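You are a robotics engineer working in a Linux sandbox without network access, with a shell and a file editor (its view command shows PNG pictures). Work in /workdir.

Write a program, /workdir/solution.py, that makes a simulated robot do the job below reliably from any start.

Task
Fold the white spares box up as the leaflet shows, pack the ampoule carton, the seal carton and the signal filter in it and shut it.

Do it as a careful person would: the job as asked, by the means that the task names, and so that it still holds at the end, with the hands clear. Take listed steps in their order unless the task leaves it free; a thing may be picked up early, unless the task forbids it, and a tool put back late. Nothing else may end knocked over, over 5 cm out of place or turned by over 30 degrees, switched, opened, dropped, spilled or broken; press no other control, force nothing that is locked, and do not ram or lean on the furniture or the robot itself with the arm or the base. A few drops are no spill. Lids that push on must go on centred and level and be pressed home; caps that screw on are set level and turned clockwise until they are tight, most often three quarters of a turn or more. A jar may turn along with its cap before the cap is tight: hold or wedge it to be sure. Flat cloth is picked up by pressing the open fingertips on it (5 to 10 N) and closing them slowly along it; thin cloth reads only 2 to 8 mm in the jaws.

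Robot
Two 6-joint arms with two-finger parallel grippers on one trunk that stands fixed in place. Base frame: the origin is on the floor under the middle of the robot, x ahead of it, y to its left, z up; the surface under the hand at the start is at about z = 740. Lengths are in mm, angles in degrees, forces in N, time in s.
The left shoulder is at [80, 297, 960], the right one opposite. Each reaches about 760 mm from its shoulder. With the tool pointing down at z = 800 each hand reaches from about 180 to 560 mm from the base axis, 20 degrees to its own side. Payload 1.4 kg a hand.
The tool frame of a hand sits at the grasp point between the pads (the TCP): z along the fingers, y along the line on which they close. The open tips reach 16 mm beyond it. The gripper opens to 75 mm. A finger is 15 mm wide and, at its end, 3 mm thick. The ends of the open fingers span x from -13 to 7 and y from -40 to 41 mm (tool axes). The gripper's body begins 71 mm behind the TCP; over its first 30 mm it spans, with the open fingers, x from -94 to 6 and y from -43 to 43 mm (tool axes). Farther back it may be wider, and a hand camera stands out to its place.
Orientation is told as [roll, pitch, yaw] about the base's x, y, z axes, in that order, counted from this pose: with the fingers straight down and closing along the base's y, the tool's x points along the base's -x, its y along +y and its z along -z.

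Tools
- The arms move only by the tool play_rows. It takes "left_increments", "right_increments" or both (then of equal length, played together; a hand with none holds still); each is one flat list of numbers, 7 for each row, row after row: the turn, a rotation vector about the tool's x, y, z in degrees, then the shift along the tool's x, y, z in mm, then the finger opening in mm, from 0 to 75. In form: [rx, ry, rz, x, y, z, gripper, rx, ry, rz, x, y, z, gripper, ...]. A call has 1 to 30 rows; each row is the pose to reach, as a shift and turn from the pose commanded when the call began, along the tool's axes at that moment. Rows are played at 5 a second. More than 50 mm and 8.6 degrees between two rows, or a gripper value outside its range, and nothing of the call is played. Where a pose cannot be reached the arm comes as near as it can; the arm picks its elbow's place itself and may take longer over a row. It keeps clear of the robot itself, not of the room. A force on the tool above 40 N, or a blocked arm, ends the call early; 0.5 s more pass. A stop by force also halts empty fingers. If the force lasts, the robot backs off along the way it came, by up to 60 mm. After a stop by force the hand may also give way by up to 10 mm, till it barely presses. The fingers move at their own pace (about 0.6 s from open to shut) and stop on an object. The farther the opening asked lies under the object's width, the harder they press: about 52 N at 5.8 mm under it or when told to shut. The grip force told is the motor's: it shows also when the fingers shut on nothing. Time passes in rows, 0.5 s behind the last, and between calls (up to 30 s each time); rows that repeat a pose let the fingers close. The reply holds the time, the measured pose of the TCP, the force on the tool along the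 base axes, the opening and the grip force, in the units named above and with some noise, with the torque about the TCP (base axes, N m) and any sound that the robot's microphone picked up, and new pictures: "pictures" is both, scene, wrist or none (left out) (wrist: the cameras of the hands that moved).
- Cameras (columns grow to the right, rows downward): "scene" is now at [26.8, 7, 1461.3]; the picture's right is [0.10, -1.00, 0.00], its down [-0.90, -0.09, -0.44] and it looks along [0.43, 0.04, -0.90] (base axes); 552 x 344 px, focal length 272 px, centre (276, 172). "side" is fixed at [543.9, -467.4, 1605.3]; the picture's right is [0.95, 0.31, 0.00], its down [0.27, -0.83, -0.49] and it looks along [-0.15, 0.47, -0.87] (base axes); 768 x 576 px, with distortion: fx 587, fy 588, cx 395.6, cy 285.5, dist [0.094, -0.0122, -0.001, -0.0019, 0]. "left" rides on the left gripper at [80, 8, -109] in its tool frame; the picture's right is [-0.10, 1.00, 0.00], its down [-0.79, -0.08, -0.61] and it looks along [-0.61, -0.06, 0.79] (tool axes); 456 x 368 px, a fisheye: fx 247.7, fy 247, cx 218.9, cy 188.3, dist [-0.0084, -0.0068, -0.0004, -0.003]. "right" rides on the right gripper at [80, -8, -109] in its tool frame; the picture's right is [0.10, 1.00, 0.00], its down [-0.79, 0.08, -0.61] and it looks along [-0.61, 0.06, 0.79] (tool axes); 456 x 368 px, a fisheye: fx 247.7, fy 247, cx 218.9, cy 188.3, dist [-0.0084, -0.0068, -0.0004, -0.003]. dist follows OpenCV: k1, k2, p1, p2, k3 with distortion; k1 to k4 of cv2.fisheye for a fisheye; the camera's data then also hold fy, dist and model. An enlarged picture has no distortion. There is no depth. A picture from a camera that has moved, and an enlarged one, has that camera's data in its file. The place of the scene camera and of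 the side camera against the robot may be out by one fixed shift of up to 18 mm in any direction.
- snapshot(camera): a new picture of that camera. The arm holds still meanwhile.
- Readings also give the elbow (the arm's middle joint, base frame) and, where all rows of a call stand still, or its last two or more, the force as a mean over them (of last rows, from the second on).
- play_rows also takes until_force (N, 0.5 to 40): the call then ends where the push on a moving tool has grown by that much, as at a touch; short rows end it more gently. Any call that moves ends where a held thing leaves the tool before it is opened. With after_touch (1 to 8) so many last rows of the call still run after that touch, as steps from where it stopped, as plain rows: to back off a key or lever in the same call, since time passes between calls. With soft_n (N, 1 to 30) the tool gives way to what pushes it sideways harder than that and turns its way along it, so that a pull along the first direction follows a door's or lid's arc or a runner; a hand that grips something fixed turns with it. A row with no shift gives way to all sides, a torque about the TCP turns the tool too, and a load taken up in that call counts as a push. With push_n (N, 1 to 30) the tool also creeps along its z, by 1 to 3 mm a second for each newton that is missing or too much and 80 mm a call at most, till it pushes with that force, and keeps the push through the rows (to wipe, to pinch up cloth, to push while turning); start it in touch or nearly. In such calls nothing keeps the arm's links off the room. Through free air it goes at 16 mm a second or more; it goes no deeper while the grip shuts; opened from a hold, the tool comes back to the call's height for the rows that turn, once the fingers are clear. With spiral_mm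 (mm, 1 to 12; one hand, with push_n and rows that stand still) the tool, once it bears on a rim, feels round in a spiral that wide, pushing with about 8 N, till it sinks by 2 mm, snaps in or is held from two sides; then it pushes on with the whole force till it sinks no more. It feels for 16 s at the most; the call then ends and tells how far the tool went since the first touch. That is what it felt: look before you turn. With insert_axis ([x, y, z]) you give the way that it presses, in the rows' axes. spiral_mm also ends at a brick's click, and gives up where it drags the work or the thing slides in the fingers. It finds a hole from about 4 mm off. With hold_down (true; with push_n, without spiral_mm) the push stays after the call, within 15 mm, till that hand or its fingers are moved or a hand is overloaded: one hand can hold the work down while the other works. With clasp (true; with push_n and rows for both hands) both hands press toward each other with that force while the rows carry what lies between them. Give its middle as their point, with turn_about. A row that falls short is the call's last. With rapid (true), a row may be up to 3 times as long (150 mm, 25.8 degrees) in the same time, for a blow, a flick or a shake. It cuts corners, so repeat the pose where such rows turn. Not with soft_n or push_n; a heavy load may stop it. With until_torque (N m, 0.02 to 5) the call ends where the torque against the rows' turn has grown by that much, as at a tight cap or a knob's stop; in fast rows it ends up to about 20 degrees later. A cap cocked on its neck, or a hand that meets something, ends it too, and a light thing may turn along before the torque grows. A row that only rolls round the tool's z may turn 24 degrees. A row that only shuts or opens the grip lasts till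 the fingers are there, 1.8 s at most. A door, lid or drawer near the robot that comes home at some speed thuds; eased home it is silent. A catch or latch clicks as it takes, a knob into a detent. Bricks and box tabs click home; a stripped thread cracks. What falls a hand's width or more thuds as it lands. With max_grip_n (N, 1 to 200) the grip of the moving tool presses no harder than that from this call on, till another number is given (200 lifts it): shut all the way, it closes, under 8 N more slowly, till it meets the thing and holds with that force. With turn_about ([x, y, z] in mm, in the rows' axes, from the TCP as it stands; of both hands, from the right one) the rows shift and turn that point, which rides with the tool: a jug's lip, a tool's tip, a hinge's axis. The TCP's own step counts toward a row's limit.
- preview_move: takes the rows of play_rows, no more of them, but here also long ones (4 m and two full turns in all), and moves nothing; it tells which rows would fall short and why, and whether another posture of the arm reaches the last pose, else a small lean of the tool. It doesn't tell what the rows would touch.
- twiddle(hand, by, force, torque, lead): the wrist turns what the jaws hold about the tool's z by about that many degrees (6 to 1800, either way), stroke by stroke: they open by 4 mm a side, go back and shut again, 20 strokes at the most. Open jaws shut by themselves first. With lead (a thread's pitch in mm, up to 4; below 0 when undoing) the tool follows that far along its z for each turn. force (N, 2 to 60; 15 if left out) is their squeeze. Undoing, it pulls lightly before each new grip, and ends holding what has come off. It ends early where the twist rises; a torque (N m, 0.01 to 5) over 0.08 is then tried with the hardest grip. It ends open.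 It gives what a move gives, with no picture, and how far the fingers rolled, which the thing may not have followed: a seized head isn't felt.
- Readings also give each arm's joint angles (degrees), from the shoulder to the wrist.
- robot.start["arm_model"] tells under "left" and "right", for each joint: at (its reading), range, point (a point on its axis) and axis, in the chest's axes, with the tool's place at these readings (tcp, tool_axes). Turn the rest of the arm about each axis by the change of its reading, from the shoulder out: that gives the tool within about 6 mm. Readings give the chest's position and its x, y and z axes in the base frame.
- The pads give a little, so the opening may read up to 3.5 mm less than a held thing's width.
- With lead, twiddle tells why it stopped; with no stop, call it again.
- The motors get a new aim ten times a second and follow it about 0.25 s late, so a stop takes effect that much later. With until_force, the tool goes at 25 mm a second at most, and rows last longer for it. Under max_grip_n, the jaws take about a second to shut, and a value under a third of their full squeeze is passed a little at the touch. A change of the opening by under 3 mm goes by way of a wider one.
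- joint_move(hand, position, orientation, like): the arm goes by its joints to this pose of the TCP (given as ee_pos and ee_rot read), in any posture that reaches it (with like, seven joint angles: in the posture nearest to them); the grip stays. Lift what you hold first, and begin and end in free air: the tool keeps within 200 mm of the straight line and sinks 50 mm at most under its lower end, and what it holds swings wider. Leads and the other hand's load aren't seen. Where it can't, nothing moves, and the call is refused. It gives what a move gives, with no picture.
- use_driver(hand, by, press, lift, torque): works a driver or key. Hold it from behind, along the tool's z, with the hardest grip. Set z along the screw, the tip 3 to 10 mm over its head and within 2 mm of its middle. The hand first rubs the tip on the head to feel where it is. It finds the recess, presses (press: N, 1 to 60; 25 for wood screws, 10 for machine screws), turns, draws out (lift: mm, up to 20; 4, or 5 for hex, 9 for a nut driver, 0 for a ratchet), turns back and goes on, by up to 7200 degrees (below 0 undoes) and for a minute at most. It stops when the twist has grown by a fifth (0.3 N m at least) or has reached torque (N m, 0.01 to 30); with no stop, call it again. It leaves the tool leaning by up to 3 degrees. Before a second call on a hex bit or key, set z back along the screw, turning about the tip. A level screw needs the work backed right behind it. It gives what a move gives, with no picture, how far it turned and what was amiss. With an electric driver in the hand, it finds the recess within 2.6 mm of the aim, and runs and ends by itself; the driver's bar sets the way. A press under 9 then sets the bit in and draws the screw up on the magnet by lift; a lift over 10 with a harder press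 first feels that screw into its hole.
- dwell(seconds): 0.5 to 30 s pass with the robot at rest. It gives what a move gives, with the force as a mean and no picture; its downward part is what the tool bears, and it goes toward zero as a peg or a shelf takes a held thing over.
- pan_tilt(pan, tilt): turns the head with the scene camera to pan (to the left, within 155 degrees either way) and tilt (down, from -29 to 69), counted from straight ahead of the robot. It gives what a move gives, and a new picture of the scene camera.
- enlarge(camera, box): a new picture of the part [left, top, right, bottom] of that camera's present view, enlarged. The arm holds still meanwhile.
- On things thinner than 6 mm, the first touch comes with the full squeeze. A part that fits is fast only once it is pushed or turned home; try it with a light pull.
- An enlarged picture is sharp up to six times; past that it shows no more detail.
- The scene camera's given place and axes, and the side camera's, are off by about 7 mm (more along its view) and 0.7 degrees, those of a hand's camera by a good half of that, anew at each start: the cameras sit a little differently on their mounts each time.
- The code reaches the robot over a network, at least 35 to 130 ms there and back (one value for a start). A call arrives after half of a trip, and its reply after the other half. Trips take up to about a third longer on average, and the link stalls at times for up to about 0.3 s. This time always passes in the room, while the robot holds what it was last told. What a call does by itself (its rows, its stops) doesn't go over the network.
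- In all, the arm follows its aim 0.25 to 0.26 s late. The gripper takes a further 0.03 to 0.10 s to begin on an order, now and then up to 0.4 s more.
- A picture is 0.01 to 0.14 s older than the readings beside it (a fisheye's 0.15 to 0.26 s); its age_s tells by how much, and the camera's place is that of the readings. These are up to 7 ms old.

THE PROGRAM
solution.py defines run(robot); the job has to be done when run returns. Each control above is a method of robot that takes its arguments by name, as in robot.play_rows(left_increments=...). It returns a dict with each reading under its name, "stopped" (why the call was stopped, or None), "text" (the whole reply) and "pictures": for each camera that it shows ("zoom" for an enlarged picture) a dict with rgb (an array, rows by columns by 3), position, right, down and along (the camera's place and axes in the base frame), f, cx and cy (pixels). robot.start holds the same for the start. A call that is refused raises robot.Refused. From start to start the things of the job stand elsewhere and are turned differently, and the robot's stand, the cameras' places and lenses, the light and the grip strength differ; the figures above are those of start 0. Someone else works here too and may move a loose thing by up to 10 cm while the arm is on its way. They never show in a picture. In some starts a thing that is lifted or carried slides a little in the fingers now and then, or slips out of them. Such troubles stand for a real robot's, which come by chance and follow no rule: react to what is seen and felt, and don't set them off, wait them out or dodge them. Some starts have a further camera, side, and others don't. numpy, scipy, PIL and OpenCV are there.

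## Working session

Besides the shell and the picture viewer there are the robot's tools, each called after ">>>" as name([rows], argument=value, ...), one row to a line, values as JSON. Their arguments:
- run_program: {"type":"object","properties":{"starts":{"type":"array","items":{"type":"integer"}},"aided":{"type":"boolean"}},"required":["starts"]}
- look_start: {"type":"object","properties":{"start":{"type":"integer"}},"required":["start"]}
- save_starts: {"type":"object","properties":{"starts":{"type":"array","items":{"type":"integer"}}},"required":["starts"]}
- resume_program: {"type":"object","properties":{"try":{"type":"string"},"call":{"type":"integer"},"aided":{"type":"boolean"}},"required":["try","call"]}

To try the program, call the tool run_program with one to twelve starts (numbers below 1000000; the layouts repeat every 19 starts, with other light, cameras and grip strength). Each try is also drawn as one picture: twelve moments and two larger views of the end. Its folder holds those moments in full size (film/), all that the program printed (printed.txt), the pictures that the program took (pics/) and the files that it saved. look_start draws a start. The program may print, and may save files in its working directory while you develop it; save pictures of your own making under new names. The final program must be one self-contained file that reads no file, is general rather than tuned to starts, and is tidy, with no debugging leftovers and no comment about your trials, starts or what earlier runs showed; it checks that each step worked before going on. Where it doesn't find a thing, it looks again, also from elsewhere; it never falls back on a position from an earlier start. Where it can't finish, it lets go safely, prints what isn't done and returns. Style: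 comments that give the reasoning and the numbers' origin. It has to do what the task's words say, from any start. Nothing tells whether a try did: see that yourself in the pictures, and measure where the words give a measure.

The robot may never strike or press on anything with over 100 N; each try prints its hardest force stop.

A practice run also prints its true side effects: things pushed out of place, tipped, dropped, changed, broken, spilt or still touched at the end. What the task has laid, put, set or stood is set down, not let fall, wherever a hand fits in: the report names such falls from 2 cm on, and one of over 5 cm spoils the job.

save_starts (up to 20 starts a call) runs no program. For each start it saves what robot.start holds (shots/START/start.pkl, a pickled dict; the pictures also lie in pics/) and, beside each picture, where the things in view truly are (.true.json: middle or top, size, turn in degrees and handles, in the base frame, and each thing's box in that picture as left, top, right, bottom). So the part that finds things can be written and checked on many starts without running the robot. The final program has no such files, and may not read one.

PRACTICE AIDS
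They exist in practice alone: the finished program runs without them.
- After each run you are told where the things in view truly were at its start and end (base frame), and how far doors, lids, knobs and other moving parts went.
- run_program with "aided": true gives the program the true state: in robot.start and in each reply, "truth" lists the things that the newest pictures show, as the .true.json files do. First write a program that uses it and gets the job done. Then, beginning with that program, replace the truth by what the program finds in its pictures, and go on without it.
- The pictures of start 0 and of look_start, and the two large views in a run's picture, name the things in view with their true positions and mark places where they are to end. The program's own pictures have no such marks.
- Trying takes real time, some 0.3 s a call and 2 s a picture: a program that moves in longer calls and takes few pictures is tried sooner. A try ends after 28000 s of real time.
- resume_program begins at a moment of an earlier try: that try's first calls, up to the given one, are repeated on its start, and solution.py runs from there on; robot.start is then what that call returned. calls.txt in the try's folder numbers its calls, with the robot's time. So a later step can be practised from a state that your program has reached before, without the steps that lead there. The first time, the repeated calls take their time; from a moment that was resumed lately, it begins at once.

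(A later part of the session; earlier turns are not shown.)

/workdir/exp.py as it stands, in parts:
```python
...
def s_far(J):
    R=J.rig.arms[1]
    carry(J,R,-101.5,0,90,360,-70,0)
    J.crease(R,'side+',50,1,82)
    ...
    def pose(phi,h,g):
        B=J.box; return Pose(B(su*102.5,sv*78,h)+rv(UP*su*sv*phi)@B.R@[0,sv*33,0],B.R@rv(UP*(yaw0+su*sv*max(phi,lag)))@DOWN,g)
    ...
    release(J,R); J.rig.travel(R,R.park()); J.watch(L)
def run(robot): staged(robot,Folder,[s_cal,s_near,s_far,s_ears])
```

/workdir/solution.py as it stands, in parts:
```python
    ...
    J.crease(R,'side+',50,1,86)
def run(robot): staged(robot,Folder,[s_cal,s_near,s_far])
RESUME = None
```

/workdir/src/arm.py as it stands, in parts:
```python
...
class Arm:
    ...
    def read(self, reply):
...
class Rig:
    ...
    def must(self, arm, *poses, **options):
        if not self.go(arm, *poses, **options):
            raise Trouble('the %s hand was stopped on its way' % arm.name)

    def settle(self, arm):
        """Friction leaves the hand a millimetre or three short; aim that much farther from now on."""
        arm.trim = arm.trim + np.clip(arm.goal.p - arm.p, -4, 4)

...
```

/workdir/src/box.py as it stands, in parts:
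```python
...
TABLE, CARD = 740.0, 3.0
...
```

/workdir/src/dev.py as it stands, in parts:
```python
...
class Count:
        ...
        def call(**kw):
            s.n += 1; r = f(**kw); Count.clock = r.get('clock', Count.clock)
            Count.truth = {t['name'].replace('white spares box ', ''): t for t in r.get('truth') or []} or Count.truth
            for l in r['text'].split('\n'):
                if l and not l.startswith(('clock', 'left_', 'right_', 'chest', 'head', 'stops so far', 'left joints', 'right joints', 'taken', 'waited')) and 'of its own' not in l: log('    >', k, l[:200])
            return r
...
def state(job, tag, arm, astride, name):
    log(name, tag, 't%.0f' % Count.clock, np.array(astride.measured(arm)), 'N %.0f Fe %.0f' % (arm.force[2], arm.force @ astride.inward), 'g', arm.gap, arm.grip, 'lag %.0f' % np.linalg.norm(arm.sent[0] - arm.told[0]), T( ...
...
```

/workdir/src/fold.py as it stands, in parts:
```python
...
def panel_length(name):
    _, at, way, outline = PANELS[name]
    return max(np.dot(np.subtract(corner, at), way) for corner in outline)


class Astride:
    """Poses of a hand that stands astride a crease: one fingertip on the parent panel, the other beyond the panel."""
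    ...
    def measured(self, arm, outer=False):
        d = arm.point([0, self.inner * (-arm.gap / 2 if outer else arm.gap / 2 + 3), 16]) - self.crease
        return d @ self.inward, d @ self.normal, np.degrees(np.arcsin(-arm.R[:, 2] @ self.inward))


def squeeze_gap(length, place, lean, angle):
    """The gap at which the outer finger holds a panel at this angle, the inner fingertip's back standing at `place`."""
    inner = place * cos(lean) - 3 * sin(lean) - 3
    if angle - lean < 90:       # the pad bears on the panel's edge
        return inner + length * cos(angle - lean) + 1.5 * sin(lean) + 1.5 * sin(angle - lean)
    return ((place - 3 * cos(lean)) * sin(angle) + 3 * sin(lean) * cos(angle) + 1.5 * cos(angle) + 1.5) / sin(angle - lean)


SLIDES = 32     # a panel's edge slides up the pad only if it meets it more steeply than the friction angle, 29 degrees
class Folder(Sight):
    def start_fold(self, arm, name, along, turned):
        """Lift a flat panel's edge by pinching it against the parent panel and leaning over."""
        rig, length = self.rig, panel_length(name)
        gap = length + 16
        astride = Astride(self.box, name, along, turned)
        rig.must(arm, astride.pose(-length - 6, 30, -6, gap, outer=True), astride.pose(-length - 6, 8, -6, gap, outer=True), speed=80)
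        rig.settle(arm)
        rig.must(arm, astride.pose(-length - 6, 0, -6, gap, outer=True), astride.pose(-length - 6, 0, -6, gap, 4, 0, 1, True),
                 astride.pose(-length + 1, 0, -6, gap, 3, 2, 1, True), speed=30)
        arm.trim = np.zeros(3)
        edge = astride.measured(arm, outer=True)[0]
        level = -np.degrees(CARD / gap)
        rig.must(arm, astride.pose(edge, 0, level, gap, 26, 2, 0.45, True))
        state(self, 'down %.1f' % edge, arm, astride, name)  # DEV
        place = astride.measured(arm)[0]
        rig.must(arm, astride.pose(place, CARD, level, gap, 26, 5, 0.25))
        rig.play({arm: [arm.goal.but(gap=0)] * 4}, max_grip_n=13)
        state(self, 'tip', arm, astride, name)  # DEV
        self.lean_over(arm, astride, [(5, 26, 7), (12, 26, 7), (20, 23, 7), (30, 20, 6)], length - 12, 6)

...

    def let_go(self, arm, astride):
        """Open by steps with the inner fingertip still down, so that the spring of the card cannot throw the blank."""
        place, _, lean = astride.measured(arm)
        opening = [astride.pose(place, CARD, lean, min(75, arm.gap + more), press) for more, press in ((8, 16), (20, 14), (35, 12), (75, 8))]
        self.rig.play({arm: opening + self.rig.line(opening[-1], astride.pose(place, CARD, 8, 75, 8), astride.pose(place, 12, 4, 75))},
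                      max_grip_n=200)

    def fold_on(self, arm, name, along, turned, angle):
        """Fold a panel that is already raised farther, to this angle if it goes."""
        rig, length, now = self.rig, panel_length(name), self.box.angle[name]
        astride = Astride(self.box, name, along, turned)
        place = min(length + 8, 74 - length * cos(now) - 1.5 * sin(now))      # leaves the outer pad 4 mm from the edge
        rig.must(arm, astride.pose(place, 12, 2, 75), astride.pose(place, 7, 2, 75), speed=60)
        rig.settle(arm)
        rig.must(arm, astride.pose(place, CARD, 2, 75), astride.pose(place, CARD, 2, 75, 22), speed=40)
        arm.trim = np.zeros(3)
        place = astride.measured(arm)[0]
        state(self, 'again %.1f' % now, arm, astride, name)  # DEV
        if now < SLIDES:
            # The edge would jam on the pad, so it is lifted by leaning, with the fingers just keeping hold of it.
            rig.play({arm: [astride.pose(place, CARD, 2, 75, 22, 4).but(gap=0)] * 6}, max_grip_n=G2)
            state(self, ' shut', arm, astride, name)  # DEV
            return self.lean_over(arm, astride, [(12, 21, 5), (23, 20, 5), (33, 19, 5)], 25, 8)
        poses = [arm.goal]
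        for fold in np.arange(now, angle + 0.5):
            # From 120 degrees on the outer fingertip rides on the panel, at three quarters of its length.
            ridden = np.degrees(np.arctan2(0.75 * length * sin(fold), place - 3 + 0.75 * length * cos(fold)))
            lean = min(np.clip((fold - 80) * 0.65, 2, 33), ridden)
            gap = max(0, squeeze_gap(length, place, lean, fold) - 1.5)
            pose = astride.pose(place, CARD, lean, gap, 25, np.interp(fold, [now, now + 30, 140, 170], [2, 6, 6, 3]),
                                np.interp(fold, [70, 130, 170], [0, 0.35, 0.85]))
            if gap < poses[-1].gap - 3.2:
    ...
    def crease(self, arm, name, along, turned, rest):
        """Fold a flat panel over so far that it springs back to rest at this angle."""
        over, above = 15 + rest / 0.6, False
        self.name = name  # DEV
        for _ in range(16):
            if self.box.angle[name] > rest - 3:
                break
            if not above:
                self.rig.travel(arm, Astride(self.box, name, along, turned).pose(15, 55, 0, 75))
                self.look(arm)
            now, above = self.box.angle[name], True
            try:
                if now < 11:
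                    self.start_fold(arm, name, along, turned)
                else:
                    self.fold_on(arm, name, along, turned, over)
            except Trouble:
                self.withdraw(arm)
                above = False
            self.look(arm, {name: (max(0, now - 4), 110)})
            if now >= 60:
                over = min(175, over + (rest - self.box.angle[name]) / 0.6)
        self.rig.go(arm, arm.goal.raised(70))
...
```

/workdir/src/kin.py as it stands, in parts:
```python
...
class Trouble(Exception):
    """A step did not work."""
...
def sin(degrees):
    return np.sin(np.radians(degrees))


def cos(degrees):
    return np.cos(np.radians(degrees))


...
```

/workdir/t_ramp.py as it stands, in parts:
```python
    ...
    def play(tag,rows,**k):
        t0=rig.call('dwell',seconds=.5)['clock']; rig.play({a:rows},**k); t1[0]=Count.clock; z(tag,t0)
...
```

>>> resume_program(try="runs/032_start16", call=83, aided=true)

```text
start 16: the program ran to its end; ended at 191 s after 60 calls; force stops 0; side effects: none; picture: runs/034_start16/film.png
truly, at the start (base frame, mm): white spares box middle [379.0, -60.0, 741.0], turned -2.0 degrees; ampoule carton middle [331.0, -437.0, 750.0], turned -107.0 degrees; white spares box inside top [379.0, -58.0, 743.0], turned -2.0 degrees; seal carton middle [614.0, -366.0, 750.0], turned -179.0 degrees; signal filter middle [469.0, 313.0, 750.0], turned 12.0 degrees; white spares box inner wall middle [374.0, -219.0, 741.0], turned to -0.0 degrees (shut 90.0, open 0.0); white spares box wall top middle [374.0, -193.0, 741.0], turned to -0.0 degrees (shut 90.0, open 0.0); white spares box lid flap middle [389.0, 243.0, 741.0], turned to 0.0 degrees (shut 90.0, open 0.0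); white spares box left front ear middle [250.0, -163.0, 741.0], turned to -0.0 degrees (shut 90.0, open 0.0); white spares box front wall middle [375.0, -165.0, 741.0], turned to -0.0 degrees (shut 90.0, open 0.0); white spares box left side middle [253.0, -55.0, 741.0], turned to 0.0 degrees (shut 90.0, open 0.0); white spares box right front ear middle [501.0, -171.0, 741.0], turned to -0.0 degrees (shut 90.0, open 0.0); white spares box lid middle [386.0, 147.0, 741.0], turned to 0.0 degrees (shut 90.0, open 0.0); white spares box left lid wing middle [271.0, 154.0, 741.0], turned to 0.0 degrees (shut 90.0, open 0.0); white spares box right side middle [505.0, -64.0, 741.0], turned to 0.0 degrees (shut 90.0, open 0.0); white spares box right lid wing middle [502.0, 146.0, 741.0], turned to 0.0 degrees (shut 90.0, open 0.0)
truly, at the end (base frame, mm): white spares box middle [379.0, -60.0, 741.0], turned -2.0 degrees; ampoule carton middle [330.0, -437.0, 750.0], turned -107.0 degrees; white spares box inside top [379.0, -58.0, 743.0], turned -2.0 degrees; seal carton middle [614.0, -366.0, 750.0], turned -179.0 degrees; signal filter middle [469.0, 313.0, 750.0], turned 12.0 degrees; white spares box lid flap middle [389.0, 243.0, 741.0], turned to 0.0 degrees (shut 90.0, open 0.0); white spares box left lid wing middle [271.0, 154.0, 741.0], turned to 0.0 degrees (shut 90.0, open 0.0); white spares box inner wall middle [374.0, -219.0, 741.0], turned to -0.0 degrees (shut 90.0, open 0.0); white spares box lid middle [386.0, 147.0, 741.0], turned to 0.0 degrees (shut 90.0, open 0.0); white spares box wall top middle [374.0, -193.0, 741.0], turned to -0.0 degrees (shut 90.0, open 0.0); white spares box front wall middle [375.0, -165.0, 741.0], turned to -0.0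 degrees (shut 90.0, open 0.0); white spares box left front ear middle [250.0, -163.0, 741.0], turned to -0.0 degrees (shut 90.0, open 0.0); white spares box left back ear middle [257.0, 50.0, 741.0], turned to 0.0 degrees (shut 90.0, open 0.0); white spares box right lid wing middle [502.0, 146.0, 741.0], turned to 0.0 degrees (shut 90.0, open 0.0); white spares box back wall middle [383.0, 46.0, 741.0], turned to -0.0 degrees (shut 90.0, open 0.0); white spares box right front ear middle [501.0, -171.0, 741.0], turned to -0.0 degrees (shut 90.0, open 0.0)
truly, parts that move: white spares box inner wall turns from 90 (shut) to 0 (open) degrees: -0 at the start, -0 to -0 on the way, -0 at the end; white spares box wall top turns from 90 (shut) to 0 (open) degrees: -0 at the start, -0 to -0 on the way, -0 at the end; white spares box lid flap turns from 90 (shut) to 0 (open) degrees: 0 at the start, 0 to 0 on the way, 0 at the end; white spares box left front ear turns from 90 (shut) to 0 (open) degrees: -0 at the start, -0 to -0 on the way, -0 at the end; white spares box front wall turns from 90 (shut) to 0 (open) degrees: -0 at the start, -0 to -0 on the way, -0 at the end; white spares box left side turns from 90 (shut) to 0 (open) degrees: 0 at the start, 0 to 0 on the way, 0 at the end; white spares box right front ear turns from 90 (shut) to 0 (open) degrees: -0 at the start, -0 to -0 on the way, -0 at the end; white spares box lid turns from 90 (shut) to 0 (open) degrees: 0 at the start, 0 to 0 on the way, 0 at the end
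```

```bash
cd /workdir; ./lg | cut -c1-260
```

```text
    > play_rows stopped in row 3 (right hand): the held thing left the tool; the commanded pose is now the measured one
shut dt 1.90 47.4 4.3 [329.0, -437.0, 750.0]
lift dt 1.20 47.1 6.1 [328.0, -436.0, 762.0]
still dt 2.20 47.1 6.0 [328.0, -436.0, 762.0]
ramp dt 2.30 46.1 33.6 [328.0, -436.0, 763.0]
    > play_rows stopped in row 3 (right hand): the held thing left the tool; the commanded pose is now the measured one
shut dt 2.00 47.2 7.4 [330.0, -437.0, 750.0]
lift dt 1.20 47.2 6.7 [327.0, -436.0, 761.0]
jump+ramp dt 2.90 45.7 44.7 [328.0, -436.0, 762.0]
    > play_rows stopped in row 3 (right hand): the held thing left the tool; the commanded pose is now the measured one
shut dt 2.10 47.2 7.3 [330.0, -437.0, 750.0]
lift dt 1.20 47.2 7.6 [328.0, -436.0, 760.0]
one dt 2.40 46.9 14.9 [328.0, -436.0, 761.0]
air still dt 2.20 60.0 0.1 [330.0, -437.0, 750.0]
air ramp dt 2.90 56.1 0.1 [330.0, -437.0, 750.0]
air one dt 1.30 53.5 0.3 [330.0, -437.0, 750.0]
air same dt 0.80 53.5 0.1 [330.0, -437.0, 750.0]
MARK end 143 191.1
```

```bash
cd /workdir
python3 - <<'E'
s=open('src/fold.py').read()
a=s.index("    def start_fold"); b=s.index("    def let_go")
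s=s[:a]+'''    def land(self, arm, astride, place, lean, press, share=0):
        """Set the open hand down, the inner fingertip at this place. Tells where it got to."""
        rig = self.rig
        rig.must(arm, astride.pose(place, 14, lean, 75), astride.pose(place, 9, lean, 75), speed=60)
        rig.settle(arm)
        rig.must(arm, astride.pose(place, CARD, lean, 75), astride.pose(place, CARD, lean, 75, 6, 0, share),
                 astride.pose(place, CARD, lean, 75, press, 0, share), speed=40)
        arm.trim = np.zeros(3)
        state(self, 'land %.1f' % place, arm, astride, self.name)  # DEV
        return astride.measured(arm)[0]

    def prise(self, arm, name, along, turned):
        """Raise a panel that lies flat or nearly so: pinch its edge against the parent panel and lean the hand over.

        The edge meets the pad too squarely to slide on it, so friction lifts it, and the fingers only keep hold of it.
        """
        rig, length, now = self.rig, panel_length(name), self.box.angle[name]
        astride = Astride(self.box, name, along, turned)
        # At -2.3 degrees the outer fingertip is on the table while the inner one is on the card.
        lean, share = (-2.5, 0.4) if now < 8 else (-1, 0)
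        place = self.land(arm, astride, 72.5 - length * cos(now), lean, 24, share)
        gap = squeeze_gap(length, place, lean, now) - 3
        rig.play({arm: [astride.pose(place, CARD, lean + 0.1 * k, gap, 24, 1.5 * k, 0.7 * share) for k in (1, 2, 3)]}, max_grip_n=14)
        state(self, ' shut %.1f' % gap, arm, astride, name)  # DEV
        depth = length * sin(now - lean) - place * sin(lean)

        def holding(lean):
            fold = lean + np.degrees(np.arcsin(np.clip((depth + place * sin(lean)) / length, 0, 0.9)))
            # Aim at 11 N on the edge: the press and the shove supply part of it, the motor the rest, at 9 N/mm.
            return squeeze_gap(length, place, lean, fold) - (11 - (5 * cos(lean) + 22 * sin(lean)) / 2) / 9

        for start, end in zip([lean, 3, 9, 16, 24], [3, 9, 16, 24, 32]):
            place += 0.3 * (astride.measured(arm)[0] - place)
            offset = arm.gap + arm.grip / 25 - holding(start) - (11 - (5 * cos(start) + 22 * sin(start)) / 2) / 9 - (0.6 if arm.grip < 1 else 0)
            if not rig.play({arm: [astride.pose(place, CARD, lean, holding(lean) + offset, 23 - lean / 16, 5)
                                   for lean in np.linspace(start, end, 5)[1:]]}):
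                raise Trouble('the pinch was stopped')
            state(self, ' roll %.1f' % arm.goal.gap, arm, astride, name)  # DEV
        self.let_go(arm, astride)

'''+s[b:]
a=s.index("        place = min(length + 8"); b=s.index("        poses = [arm.goal]")
s=s[:a]+'''        place = self.land(arm, astride, min(length + 8, 74 - length * cos(now) - 1.5 * sin(now)), 1, 22)
'''+s[b:]
s=s.replace("""                if now < 11:
                    self.start_fold(arm, name, along, turned)""","""                if now < SLIDES:
                    self.prise(arm, name, along, turned)""").replace("G2 = 4\n","").replace("for _ in range(16):","for _ in range(7):")
open('src/fold.py','w').write(s)
s=open('exp.py').read()
s=s.replace("[s_cal,s_near,s_far,s_ears]","[s_cal,s_near,s_far]").replace("360,-70,0","350,-80,0")
open('exp.py','w').write(s)
E
./mk 32:s_far
```

```text
try runs/032_start16 call 182
```

>>> resume_program(try="runs/032_start16", call=182, aided=true)

```text
start 16: the program ran to its end; ended at 388 s after 108 calls; force stops 1, the hardest at 40 N; side effects: none; picture: runs/035_start16/film.png
truly, at the start (base frame, mm): white spares box middle [379.0, -60.0, 741.0], turned -2.0 degrees; ampoule carton middle [331.0, -437.0, 750.0], turned -107.0 degrees; white spares box inside top [379.0, -58.0, 743.0], turned -2.0 degrees; seal carton middle [614.0, -366.0, 750.0], turned -179.0 degrees; signal filter middle [469.0, 313.0, 750.0], turned 12.0 degrees; white spares box inner wall middle [374.0, -219.0, 741.0], turned to -0.0 degrees (shut 90.0, open 0.0); white spares box wall top middle [374.0, -193.0, 741.0], turned to -0.0 degrees (shut 90.0, open 0.0); white spares box lid flap middle [389.0, 243.0, 741.0], turned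 to 0.0 degrees (shut 90.0, open 0.0); white spares box left front ear middle [250.0, -163.0, 741.0], turned to -0.0 degrees (shut 90.0, open 0.0); white spares box front wall middle [375.0, -165.0, 741.0], turned to -0.0 degrees (shut 90.0, open 0.0); white spares box left side middle [253.0, -55.0, 741.0], turned to 0.0 degrees (shut 90.0, open 0.0); white spares box right front ear middle [501.0, -171.0, 741.0], turned to -0.0 degrees (shut 90.0, open 0.0); white spares box lid middle [386.0, 147.0, 741.0], turned to 0.0 degrees (shut 90.0, open 0.0); white spares box left lid wing middle [271.0, 154.0, 741.0], turned to 0.0 degrees (shut 90.0, open 0.0); white spares box right side middle [505.0, -64.0, 741.0], turned to 0.0 degrees (shut 90.0, open 0.0); white spares box right lid wing middle [502.0, 146.0, 741.0], turned to 0.0 degrees (shut 90.0, open 0.0)
truly, at the end (base frame, mm): white spares box middle [352.0, -74.0, 741.0], turned 0.0 degrees; ampoule carton middle [331.0, -437.0, 750.0], turned -107.0 degrees; white spares box inside top [352.0, -73.0, 743.0], turned 0.0 degrees; seal carton middle [614.0, -366.0, 750.0], turned -179.0 degrees; signal filter middle [469.0, 313.0, 750.0], turned 12.0 degrees; white spares box right side middle [477.0, -74.0, 742.0], turned to 1.1 degrees (shut 90.0, open 0.0); white spares box right front ear middle [478.0, -181.0, 742.0], turned to 0.4 degrees (shut 90.0, open 0.0); white spares box front wall middle [352.0, -180.0, 742.0], turned to 0.2 degrees (shut 90.0, open 0.0); white spares box wall top middle [352.0, -208.0, 742.0], turned to 0.0 degrees (shut 90.0, open 0.0); white spares box inner wall middle [353.0, -234.0, 742.0], turned to 0.0 degrees (shut 90.0, open 0.0); leaflet middle [634.0, -47.0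, 873.0], turned -88.0 degrees; white spares box right back ear middle [477.0, 31.0, 742.0], turned to 0.3 degrees (shut 90.0, open 0.0); white spares box lid flap middle [350.0, 228.0, 742.0], turned to 0.0 degrees (shut 90.0, open 0.0); white spares box back wall middle [351.0, 31.0, 742.0], turned to 0.0 degrees (shut 90.0, open 0.0); white spares box left side middle [248.0, -75.0, 766.0], turned to 84.6 degrees (shut 90.0, open 0.0); white spares box left front ear middle [244.0, -182.0, 765.0], turned to -9.5 degrees (shut 90.0, open 0.0)
truly, parts that move: white spares box inner wall turns from 90 (shut) to 0 (open) degrees: -0 at the start, -0 to -0 on the way, 0 at the end; white spares box wall top turns from 90 (shut) to 0 (open) degrees: -0 at the start, -0 to -0 on the way, 0 at the end; white spares box lid flap turns from 90 (shut) to 0 (open) degrees: 0 at the start, 0 to 0 on the way, 0 at the end; white spares box left front ear turns from 90 (shut) to 0 (open) degrees: -0 at the start, -9.5 to -0 on the way, -9.5 at the end; white spares box front wall turns from 90 (shut) to 0 (open) degrees: -0 at the start, -0 to 0.3 on the way, 0.2 at the end; white spares box left side turns from 90 (shut) to 0 (open) degrees: 0 at the start, 0 to 89.9 on the way, 84.6 at the end; white spares box right front ear turns from 90 (shut) to 0 (open) degrees: -0 at the start, -0 to 0.4 on the way, 0.4 at the end; white spares box lid turns from 90 (shut) to 0 (open) degrees: 0 at the start, 0 to 0 on the way, -0 at the end
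```

```bash
cd /workdir; ./lg | cut -c1-150
```

```text
  look1 210/227 301/326 167/201 [352.9 -80.3  -0.6] y-0.2 s-=84   TRUE s-=85 fe-=-9 be-=-10 | 348 -76 741 y0 t0
  look2 203/212 305/330 374/494 [356.5 -79.5   0. ] y-0.2 s-=83   TRUE s-=85 fe-=-9 | 348 -76 741 y0 t0
side+ land 24.5 t269 [27.7  6.8 -2.6] N 26 Fe 4 g 74.9 0.0 lag 83 s+=0 | 348 -76
side+  shut 69.8 t271 [25.6  5.7 -1.8] N 25 Fe -10 g 69.8 0.0 lag 92 s+=0 | 348 -77
side+  roll 68.1 t272 [27.9  5.6  2.8] N 25 Fe -6 g 68.5 0.0 lag 90 s+=1 | 348 -77
side+  roll 66.4 t274 [28.6  5.5  8.5] N 24 Fe -6 g 65.7 0.1 lag 98 s+=1 | 348 -77
side+  roll 63.0 t276 [28.2  5.5 15.6] N 24 Fe -5 g 61.8 0.0 lag 110 s+=1 | 348 -76
side+  roll 58.3 t278 [27.9  5.4 24.3] N 24 Fe -4 g 57.8 0.1 lag 122 s+=1 | 348 -76
side+  roll 53.7 t280 [26.8  6.  32.7] N 23 Fe -4 g 52.4 0.0 lag 132 s+=1 | 348 -76
  look3 169/180 266/292 373/479 [355.1 -80.6  -0.1] y-0.2 s-=83   TRUE s-=85 fe-=-10 | 348 -76 741 y0 t0
side+ land 24.5 t288 [29.4  7.2 -2.9] N 27 Fe 8 g 74.5 0.0 lag 83 s+=1 | 349 -76
side+  shut 71.5 t289 [26.9  5.9 -1.4] N 25 Fe -9 g 72.0 3.0 lag 93 s+=2 | 349 -76
side+  roll 71.0 t290 [27.4  5.6  3. ] N 23 Fe -8 g 71.6 1.9 lag 90 s+=8 | 349 -76
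side+  roll 70.2 t292 [28.5  5.7  8.8] N 24 Fe -6 g 70.3 0.0 lag 98 s+=0 | 349 -76
side+  roll 67.6 t294 [28.9  5.7 15.7] N 23 Fe -5 g 66.7 0.0 lag 109 s+=0 | 349 -76
side+  roll 63.1 t296 [28.1  5.9 24.3] N 25 Fe -4 g 62.0 0.1 lag 122 s+=0 | 349 -76
side+  roll 57.8 t298 [26.8  6.5 32.9] N 24 Fe -4 g 57.2 0.1 lag 132 s+=0 | 349 -76
  look4 151/166 262/289 369/486 [356.5 -80.2  -0.2] y-0.0 s-=83   TRUE s-=85 fe-=-10 | 349 -76 741 y0 t0
side+ land 24.5 t305 [30.2  7.  -2.5] N 26 Fe 3 g 75.0 0.2 lag 83 s+=0 | 349 -76
side+  shut 72.2 t306 [31.7  5.9 -2.5] N 24 Fe -4 g 73.6 7.9 lag 92 s+=0 | 350 -76
side+  roll 72.8 t308 [29.9  5.7  2.9] N 25 Fe -7 g 73.0 5.9 lag 89 s+=8 | 350 -76
side+  roll 71.7 t309 [29.5  6.   9.1] N 24 Fe -8 g 71.6 0.0 lag 98 s+=0 | 350 -76
side+  roll 68.8 t311 [31.3  5.6 15.8] N 23 Fe -4 g 67.7 0.1 lag 108 s+=0 | 350 -76
side+  roll 64.0 t313 [30.2  5.8 24.5] N 23 Fe -4 g 63.6 0.2 lag 121 s+=0 | 350 -76
side+  roll 59.2 t315 [28.9  6.5 32.5] N 23 Fe -4 g 58.6 0.0 lag 132 s+=0 | 350 -76
  look5 149/164 262/288 378/483 [357.3 -79.8  -0. ] y-0.0 s-=83   TRUE s-=85 fe-=-10 | 350 -76 741 y0 t0
    > play_rows stopped in row 3 (right hand): the force on the tool passed its limit at 40 N (the readings are from after the stop); the commanded po
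  look6 203/223 313/340 397/512 [359.5 -77.9  -0. ] y0.1 s-=83   TRUE s-=85 fe-=-10 | 350 -76 741 y0 t0
  look7 205/216 303/330 374/487 [359.5 -79.6   0.2] y-0.0 s-=83   TRUE s-=85 | 350 -76 741 y0 t0
side+ land 24.5 t336 [26.6  6.6 -2.7] N 27 Fe 5 g 74.9 0.1 lag 84 s+=0 | 350 -76
side+  shut 68.7 t338 [27.7  5.5 -2.5] N 25 Fe -5 g 68.6 0.1 lag 93 s+=0 | 351 -76
side+  roll 66.9 t339 [25.2  5.3  3. ] N 24 Fe -9 g 66.7 0.1 lag 91 s+=1 | 350 -76
side+  roll 64.6 t341 [27.9  5.1  8.4] N 24 Fe -5 g 63.9 0.0 lag 99 s+=1 | 350 -76
side+  roll 61.3 t343 [28.   5.1 15.7] N 23 Fe -4 g 60.2 0.0 lag 111 s+=1 | 350 -75
side+  roll 56.8 t345 [26.8  5.4 24.1] N 24 Fe -4 g 55.8 0.1 lag 124 s+=1 | 350 -75
side+  roll 51.8 t347 [26.3  5.7 32.6] N 23 Fe -3 g 50.7 0.1 lag 134 s+=1 | 350 -75
  look8 171/183 273/298 368/480 [357.2 -79.6  -0.2] y-0.0 s-=83   TRUE s-=85 fe-=-10 | 350 -75 741 y0 t0
side+ land 24.5 t354 [28.   7.3 -2.7] N 26 Fe 5 g 75.1 0.1 lag 84 s+=1 | 350 -75
side+  shut 70.1 t356 [26.4  6.  -2. ] N 25 Fe -8 g 70.5 2.5 lag 93 s+=1 | 351 -75
side+  roll 69.5 t357 [24.9  5.9  3.4] N 24 Fe -10 g 70.4 1.4 lag 91 s+=8 | 351 -75
side+  roll 69.0 t359 [28.1  5.8  8.4] N 24 Fe -5 g 68.8 0.1 lag 99 s+=0 | 350 -75
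side+  roll 66.2 t361 [28.5  5.6 15.4] N 23 Fe -5 g 65.7 0.2 lag 110 s+=0 | 350 -75
side+  roll 62.3 t363 [27.9  5.6 24.2] N 24 Fe -3 g 61.4 0.1 lag 123 s+=0 | 351 -75
side+  roll 57.4 t365 [26.4  6.1 32.5] N 24 Fe -3 g 56.4 0.0 lag 133 s+=0 | 351 -75
  look9 167/180 268/292 365/480 [357.9 -78.9  -0.1] y0.1 s-=83   TRUE s-=85 fe-=-10 | 351 -75 741 y0 t0
side+ land 24.5 t372 [28.8  6.8 -2.5] N 27 Fe 4 g 74.9 0.1 lag 83 s+=0 | 351 -75
side+  shut 70.8 t373 [29.   5.8 -2.1] N 25 Fe -7 g 73.2 7.9 lag 93 s+=0 | 351 -75
side+  roll 72.4 t375 [29.2  5.6  2.8] N 24 Fe -8 g 72.7 6.1 lag 89 s+=8 | 351 -75
side+  roll 71.4 t376 [29.1  5.9  8.8] N 25 Fe -8 g 72.2 2.3 lag 98 s+=16 | 351 -75
side+  roll 70.2 t378 [29.6  6.1 15.2] N 25 Fe -6 g 69.4 0.2 lag 109 s+=1 | 351 -75
side+  roll 65.8 t380 [30.   5.8 23.9] N 25 Fe -4 g 65.1 0.0 lag 121 s+=1 | 351 -75
side+  roll 60.8 t381 [29.6  5.9 32.1] N 24 Fe -2 g 60.1 0.0 lag 132 s+=1 | 352 -74
  look10 151/166 265/291 370/478 [358.7 -78.8  -0.2] y0.2 s-=83   TRUE s-=85 s+=1 fe-=-10 | 352 -74 741 y0 t0
MARK end 290 387.6
```

```bash
cd /workdir
python3 - <<'E'
s=open('src/fold.py').read()
a=s.index("        place = self.land(arm, astride, 72.5"); b=s.index("        self.let_go(arm, astride)\n\n    def let_go")
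s=s[:a]+'''        place = self.land(arm, astride, 70.5 - length * cos(now), lean, 24, share)
        contact = squeeze_gap(length, place, lean, now)
        for gap in (contact - 3, contact - 6.2, contact - 9.4):
            rig.play({arm: [astride.pose(place, CARD, lean + k, gap, 24, 3, 0.8 * share) for k in (0.1, 0, 0.1)]})
            state(self, ' shut %.1f' % gap, arm, astride, name)  # DEV
            if arm.grip > 5:
                break
        else:
            return self.let_go(arm, astride)
        depth = length * sin(now - lean) - place * sin(lean)

        def holding(lean):
            fold = lean + np.degrees(np.arcsin(np.clip((depth + place * sin(lean)) / length, 0, 0.9)))
            return squeeze_gap(length, place, lean, fold) - SL * lean

        for start, end in zip([lean, 8, 20], [8, 20, 32]):
            place += 0.5 * (astride.measured(arm)[0] - place)
            offset = arm.gap - np.interp(start, [0, 20], [1.8, 1.2]) - holding(start)
            if not rig.play({arm: [astride.pose(place - SL * (lean - start), CARD, lean, holding(lean) + offset, 25 - lean / 12, 4)
                                   for lean in np.linspace(start, end, 7)[1:]]}):
                raise Trouble('the pinch was stopped')
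            state(self, ' roll %.1f' % arm.goal.gap, arm, astride, name)  # DEV
            if arm.grip < 0.5 and end < 10:
                break
'''+s[b:]
s+="SL = 0.1\n"
open('src/fold.py','w').write(s)
E
./mk 32:s_far
```

```text
try runs/032_start16 call 182
```

>>> resume_program(try="runs/032_start16", call=182, aided=true)

```text
start 16: the program ran to its end; ended at 381 s after 103 calls; force stops 1, the hardest at 40 N; side effects: none; picture: runs/036_start16/film.png
truly, at the start (base frame, mm): white spares box middle [379.0, -60.0, 741.0], turned -2.0 degrees; ampoule carton middle [331.0, -437.0, 750.0], turned -107.0 degrees; white spares box inside top [379.0, -58.0, 743.0], turned -2.0 degrees; seal carton middle [614.0, -366.0, 750.0], turned -179.0 degrees; signal filter middle [469.0, 313.0, 750.0], turned 12.0 degrees; white spares box inner wall middle [374.0, -219.0, 741.0], turned to -0.0 degrees (shut 90.0, open 0.0); white spares box wall top middle [374.0, -193.0, 741.0], turned to -0.0 degrees (shut 90.0, open 0.0); white spares box lid flap middle [389.0, 243.0, 741.0], turned to 0.0 degrees (shut 90.0, open 0.0); white spares box left front ear middle [250.0, -163.0, 741.0], turned to -0.0 degrees (shut 90.0, open 0.0); white spares box front wall middle [375.0, -165.0, 741.0], turned to -0.0 degrees (shut 90.0, open 0.0); white spares box left side middle [253.0, -55.0, 741.0], turned to 0.0 degrees (shut 90.0, open 0.0); white spares box right front ear middle [501.0, -171.0, 741.0], turned to -0.0 degrees (shut 90.0, open 0.0); white spares box lid middle [386.0, 147.0, 741.0], turned to 0.0 degrees (shut 90.0, open 0.0); white spares box left lid wing middle [271.0, 154.0, 741.0], turned to 0.0 degrees (shut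 90.0, open 0.0); white spares box right side middle [505.0, -64.0, 741.0], turned to 0.0 degrees (shut 90.0, open 0.0); white spares box right lid wing middle [502.0, 146.0, 741.0], turned to 0.0 degrees (shut 90.0, open 0.0)
truly, at the end (base frame, mm): white spares box middle [333.0, -67.0, 741.0], turned -2.0 degrees; ampoule carton middle [331.0, -437.0, 750.0], turned -107.0 degrees; white spares box inside top [333.0, -66.0, 743.0], turned -2.0 degrees; seal carton middle [614.0, -366.0, 750.0], turned -179.0 degrees; signal filter middle [469.0, 313.0, 750.0], turned 12.0 degrees; white spares box right side middle [456.0, -72.0, 751.0], turned to 22.7 degrees (shut 90.0, open 0.0); white spares box right front ear middle [452.0, -179.0, 751.0], turned to 0.3 degrees (shut 90.0, open 0.0); white spares box front wall middle [329.0, -173.0, 742.0], turned to 0.6 degrees (shut 90.0, open 0.0); white spares box wall top middle [328.0, -200.0, 742.0], turned to 0.0 degrees (shut 90.0, open 0.0); white spares box right back ear middle [460.0, 33.0, 751.0], turned to 0.2 degrees (shut 90.0, open 0.0); leaflet middle [634.0, -47.0, 873.0], turned -88.0 degrees; white spares box lid flap middle [344.0, 235.0, 742.0], turned to 0.0 degrees (shut 90.0, open 0.0); white spares box inner wall middle [327.0, -227.0, 742.0], turned to 0.0 degrees (shut 90.0, open 0.0); white spares box back wall middle [337.0, 38.0, 741.0], turned to -0.0 degrees (shut 90.0, open 0.0); white spares box left lid wing middle [225.0, 146.0, 742.0], turned to 0.1 degrees (shut 90.0, open 0.0); white spares box lid middle [341.0, 139.0, 741.0], turned to 0.0 degrees (shut 90.0, open 0.0)
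truly, parts that move: white spares box inner wall turns from 90 (shut) to 0 (open) degrees: -0 at the start, -0 to -0 on the way, 0 at the end; white spares box wall top turns from 90 (shut) to 0 (open) degrees: -0 at the start, -0 to -0 on the way, 0 at the end; white spares box lid flap turns from 90 (shut) to 0 (open) degrees: 0 at the start, 0 to 0 on the way, 0 at the end; white spares box left front ear turns from 90 (shut) to 0 (open) degrees: -0 at the start, -9.5 to -0 on the way, -9.5 at the end; white spares box front wall turns from 90 (shut) to 0 (open) degrees: -0 at the start, -0 to 1 on the way, 0.6 at the end; white spares box left side turns from 90 (shut) to 0 (open) degrees: 0 at the start, 0 to 89.9 on the way, 84.1 at the end; white spares box right front ear turns from 90 (shut) to 0 (open) degrees: -0 at the start, -0 to 0.4 on the way, 0.3 at the end; white spares box lid turns from 90 (shut) to 0 (open) degrees: 0 at the start, 0 to 0 on the way, 0 at the end
```

```bash
cd /workdir; ./lg | cut -c1-150
```

```text
  look1 205/222 305/330 159/187 [354.7 -78.9  -0.4] y-0.4 s-=84   TRUE s-=85 fe-=-9 be-=-10 | 349 -75 742 y0 t0
  look2 203/212 309/332 373/490 [356.6 -78.7   0.3] y-0.5 s-=83   TRUE s-=85 | 349 -75 742 y0 t0
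side+ land 22.5 t269 [21.6  6.5 -2. ] N 25 Fe 1 g 74.4 0.1 lag 84 s+=0 | 349 -75
side+  shut 63.6 t270 [23.   5.7 -2.4] N 25 Fe -2 g 66.2 14.3 lag 89 s+=1 | 352 -75
side+  roll 62.7 t272 [19.7  5.6  8.3] N 27 Fe -7 g 65.2 14.7 lag 100 s+=15 | 352 -75
    > play_rows stopped in row 5 (right hand): the force on the tool passed its limit at 40 N (the readings are from after the stop); the commanded po
  look3 244/252 318/345 418/535 [359.3 -79.3   0. ] y-0.4 s-=83 s+=5   TRUE s-=85 s+=6 | 351 -76 741 y0 t0
  look4 206/215 308/334 387/496 [359.4 -79.8   0.3] y-0.4 s-=83 s+=5   TRUE s-=85 s+=6 | 351 -76 741 y0 t0
side+ land 22.7 t288 [24.9  6.7 -3. ] N 27 Fe 9 g 74.0 0.1 lag 85 s+=6 | 351 -76
side+  shut 66.7 t289 [21.4  5.2 -1.8] N 25 Fe -7 g 66.6 0.1 lag 89 s+=6 | 353 -76
side+  shut 63.5 t290 [21.9  5.3 -1.8] N 25 Fe -6 g 65.5 10.4 lag 90 s+=6 | 353 -76
side+  roll 61.5 t292 [21.3  5.3  7.9] N 25 Fe -7 g 64.6 15.2 lag 101 s+=19 | 353 -76
side+  roll 59.3 t294 [19.1  6.1 20. ] N 25 Fe -8 g 59.5 0.1 lag 120 s+=32 | 351 -75
side+  roll 53.6 t296 [19.9  4.8 31.6] N 26 Fe -3 g 51.6 0.1 lag 133 s+=10 | 351 -75
  look5 152/163 303/328 384/490 [358.4 -79.3  -0.1] y-0.3 s-=83 s+=9   TRUE s-=85 s+=10 fe-=-10 | 351 -75 741 y0 t0
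side+ land 23.1 t303 [25.   6.4 -1.7] N 27 Fe 0 g 75.2 0.1 lag 76 s+=10 | 351 -75
side+  shut 66.6 t304 [23.7  5.7 -0.8] N 26 Fe -8 g 67.4 2.0 lag 81 s+=12 | 351 -75
side+  shut 63.4 t305 [25.1  5.6 -0.6] N 25 Fe -5 g 66.3 16.9 lag 82 s+=12 | 351 -75
side+  roll 62.4 t308 [24.4  5.9  7.6] N 26 Fe -6 g 64.9 14.5 lag 100 s+=24 | 351 -75
side+  roll 59.1 t310 [23.4  5.5 19.7] N 26 Fe -4 g 58.0 0.1 lag 118 s+=11 | 349 -74
side+  roll 51.3 t312 [22.5  5.4 32.4] N 25 Fe -3 g 50.0 0.0 lag 133 s+=11 | 349 -74
  look6 148/160 294/319 384/493 [356.1 -78.2  -0. ] y-0.5 s-=83 s+=9   TRUE s-=84 s+=11 fe-=-10 | 349 -74 741 y0 t0
side+ land 23.2 t320 [23.9  6.2 -1. ] N 26 Fe -2 g 74.7 0.1 lag 75 s+=11 | 349 -74
side+  shut 65.4 t321 [27.3  5.6 -1.5] N 26 Fe -1 g 67.1 10.8 lag 81 s+=12 | 349 -74
side+  roll 63.1 t323 [24.   5.9  8. ] N 26 Fe -7 g 66.1 11.6 lag 99 s+=25 | 349 -74
side+  roll 60.3 t325 [23.7  5.9 20. ] N 26 Fe -5 g 60.6 0.1 lag 117 s+=40 | 347 -74
side+  roll 53.8 t327 [23.1  5.4 32.2] N 26 Fe -3 g 53.2 0.2 lag 132 s+=16 | 348 -73
  look7 143/154 287/310 394/494 [354.6 -77.7  -0.1] y-0.6 s-=83 s+=13   TRUE s-=84 s+=16 fe-=-10 | 348 -73 741 y0 t0
side+ land 23.8 t334 [26.2  6.1 -1.8] N 26 Fe -1 g 75.0 0.1 lag 73 s+=16 | 348 -73
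side+  shut 67.1 t336 [26.9  5.5 -1.1] N 26 Fe -5 g 67.5 2.5 lag 79 s+=18 | 347 -73
side+  shut 63.9 t337 [25.6  5.4 -0.9] N 25 Fe -4 g 65.1 9.7 lag 81 s+=18 | 347 -73
side+  roll 60.8 t339 [23.8  6.   7.9] N 25 Fe -7 g 63.7 13.4 lag 99 s+=31 | 347 -73
side+  roll 57.5 t340 [22.2  6.1 20.1] N 25 Fe -6 g 58.4 7.5 lag 118 s+=48 | 347 -73
side+  roll 51.4 t343 [18.4  5.8 33.3] N 21 Fe -4 g 50.1 0.0 lag 135 s+=20 | 342 -71
  look8 149/160 297/322 392/500 [349.1 -75.4  -0.3] y-1.1 s-=83 s+=18   TRUE s-=84 s+=20 fe-=-10 | 342 -71 741 y-1 t0
side+ land 24.8 t350 [27.9  6.4 -1.2] N 26 Fe 2 g 74.3 0.1 lag 73 s+=20 | 342 -71
side+  shut 67.9 t352 [28.3  5.6 -1.4] N 25 Fe -4 g 67.6 0.1 lag 78 s+=21 | 342 -71
side+  shut 64.7 t353 [27.9  5.7 -0.9] N 26 Fe -4 g 66.6 14.0 lag 79 s+=22 | 342 -71
side+  roll 61.8 t355 [25.   5.7  8.3] N 26 Fe -4 g 62.5 6.3 lag 98 s+=28 | 340 -71
side+  roll 55.5 t358 [22.1  6.  20.6] N 26 Fe -5 g 54.7 0.0 lag 117 s+=22 | 339 -70
side+  roll 46.9 t359 [20.9  6.7 32.9] N 26 Fe -3 g 45.7 0.0 lag 131 s+=22 | 339 -70
  look9 148/159 289/315 394/504 [345.5 -73.9  -0.1] y-1.6 s-=83 s+=20   TRUE s-=84 s+=22 fe-=-10 | 339 -70 741 y-1 t0
side+ land 25.5 t367 [25.6  6.1 -1.2] N 24 Fe -2 g 74.9 0.0 lag 71 s+=22 | 339 -70
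side+  shut 64.8 t368 [27.2  5.4 -1.3] N 25 Fe -4 g 66.6 8.5 lag 77 s+=24 | 339 -70
side+  roll 61.7 t370 [24.8  5.7  7.7] N 26 Fe -6 g 63.8 12.0 lag 96 s+=32 | 338 -69
side+  roll 56.6 t372 [23.3  5.6 20. ] N 25 Fe -4 g 57.8 5.5 lag 115 s+=49 | 337 -69
side+  roll 49.6 t374 [18.2  6.1 33.2] N 22 Fe -4 g 47.9 0.1 lag 131 s+=23 | 333 -67
  look10 158/171 298/324 396/505 [339.8 -71.7  -0.3] y-2.3 s-=83 s+=21   TRUE s+=23 | 333 -67 741 y-2 t0
MARK end 285 380.6
```

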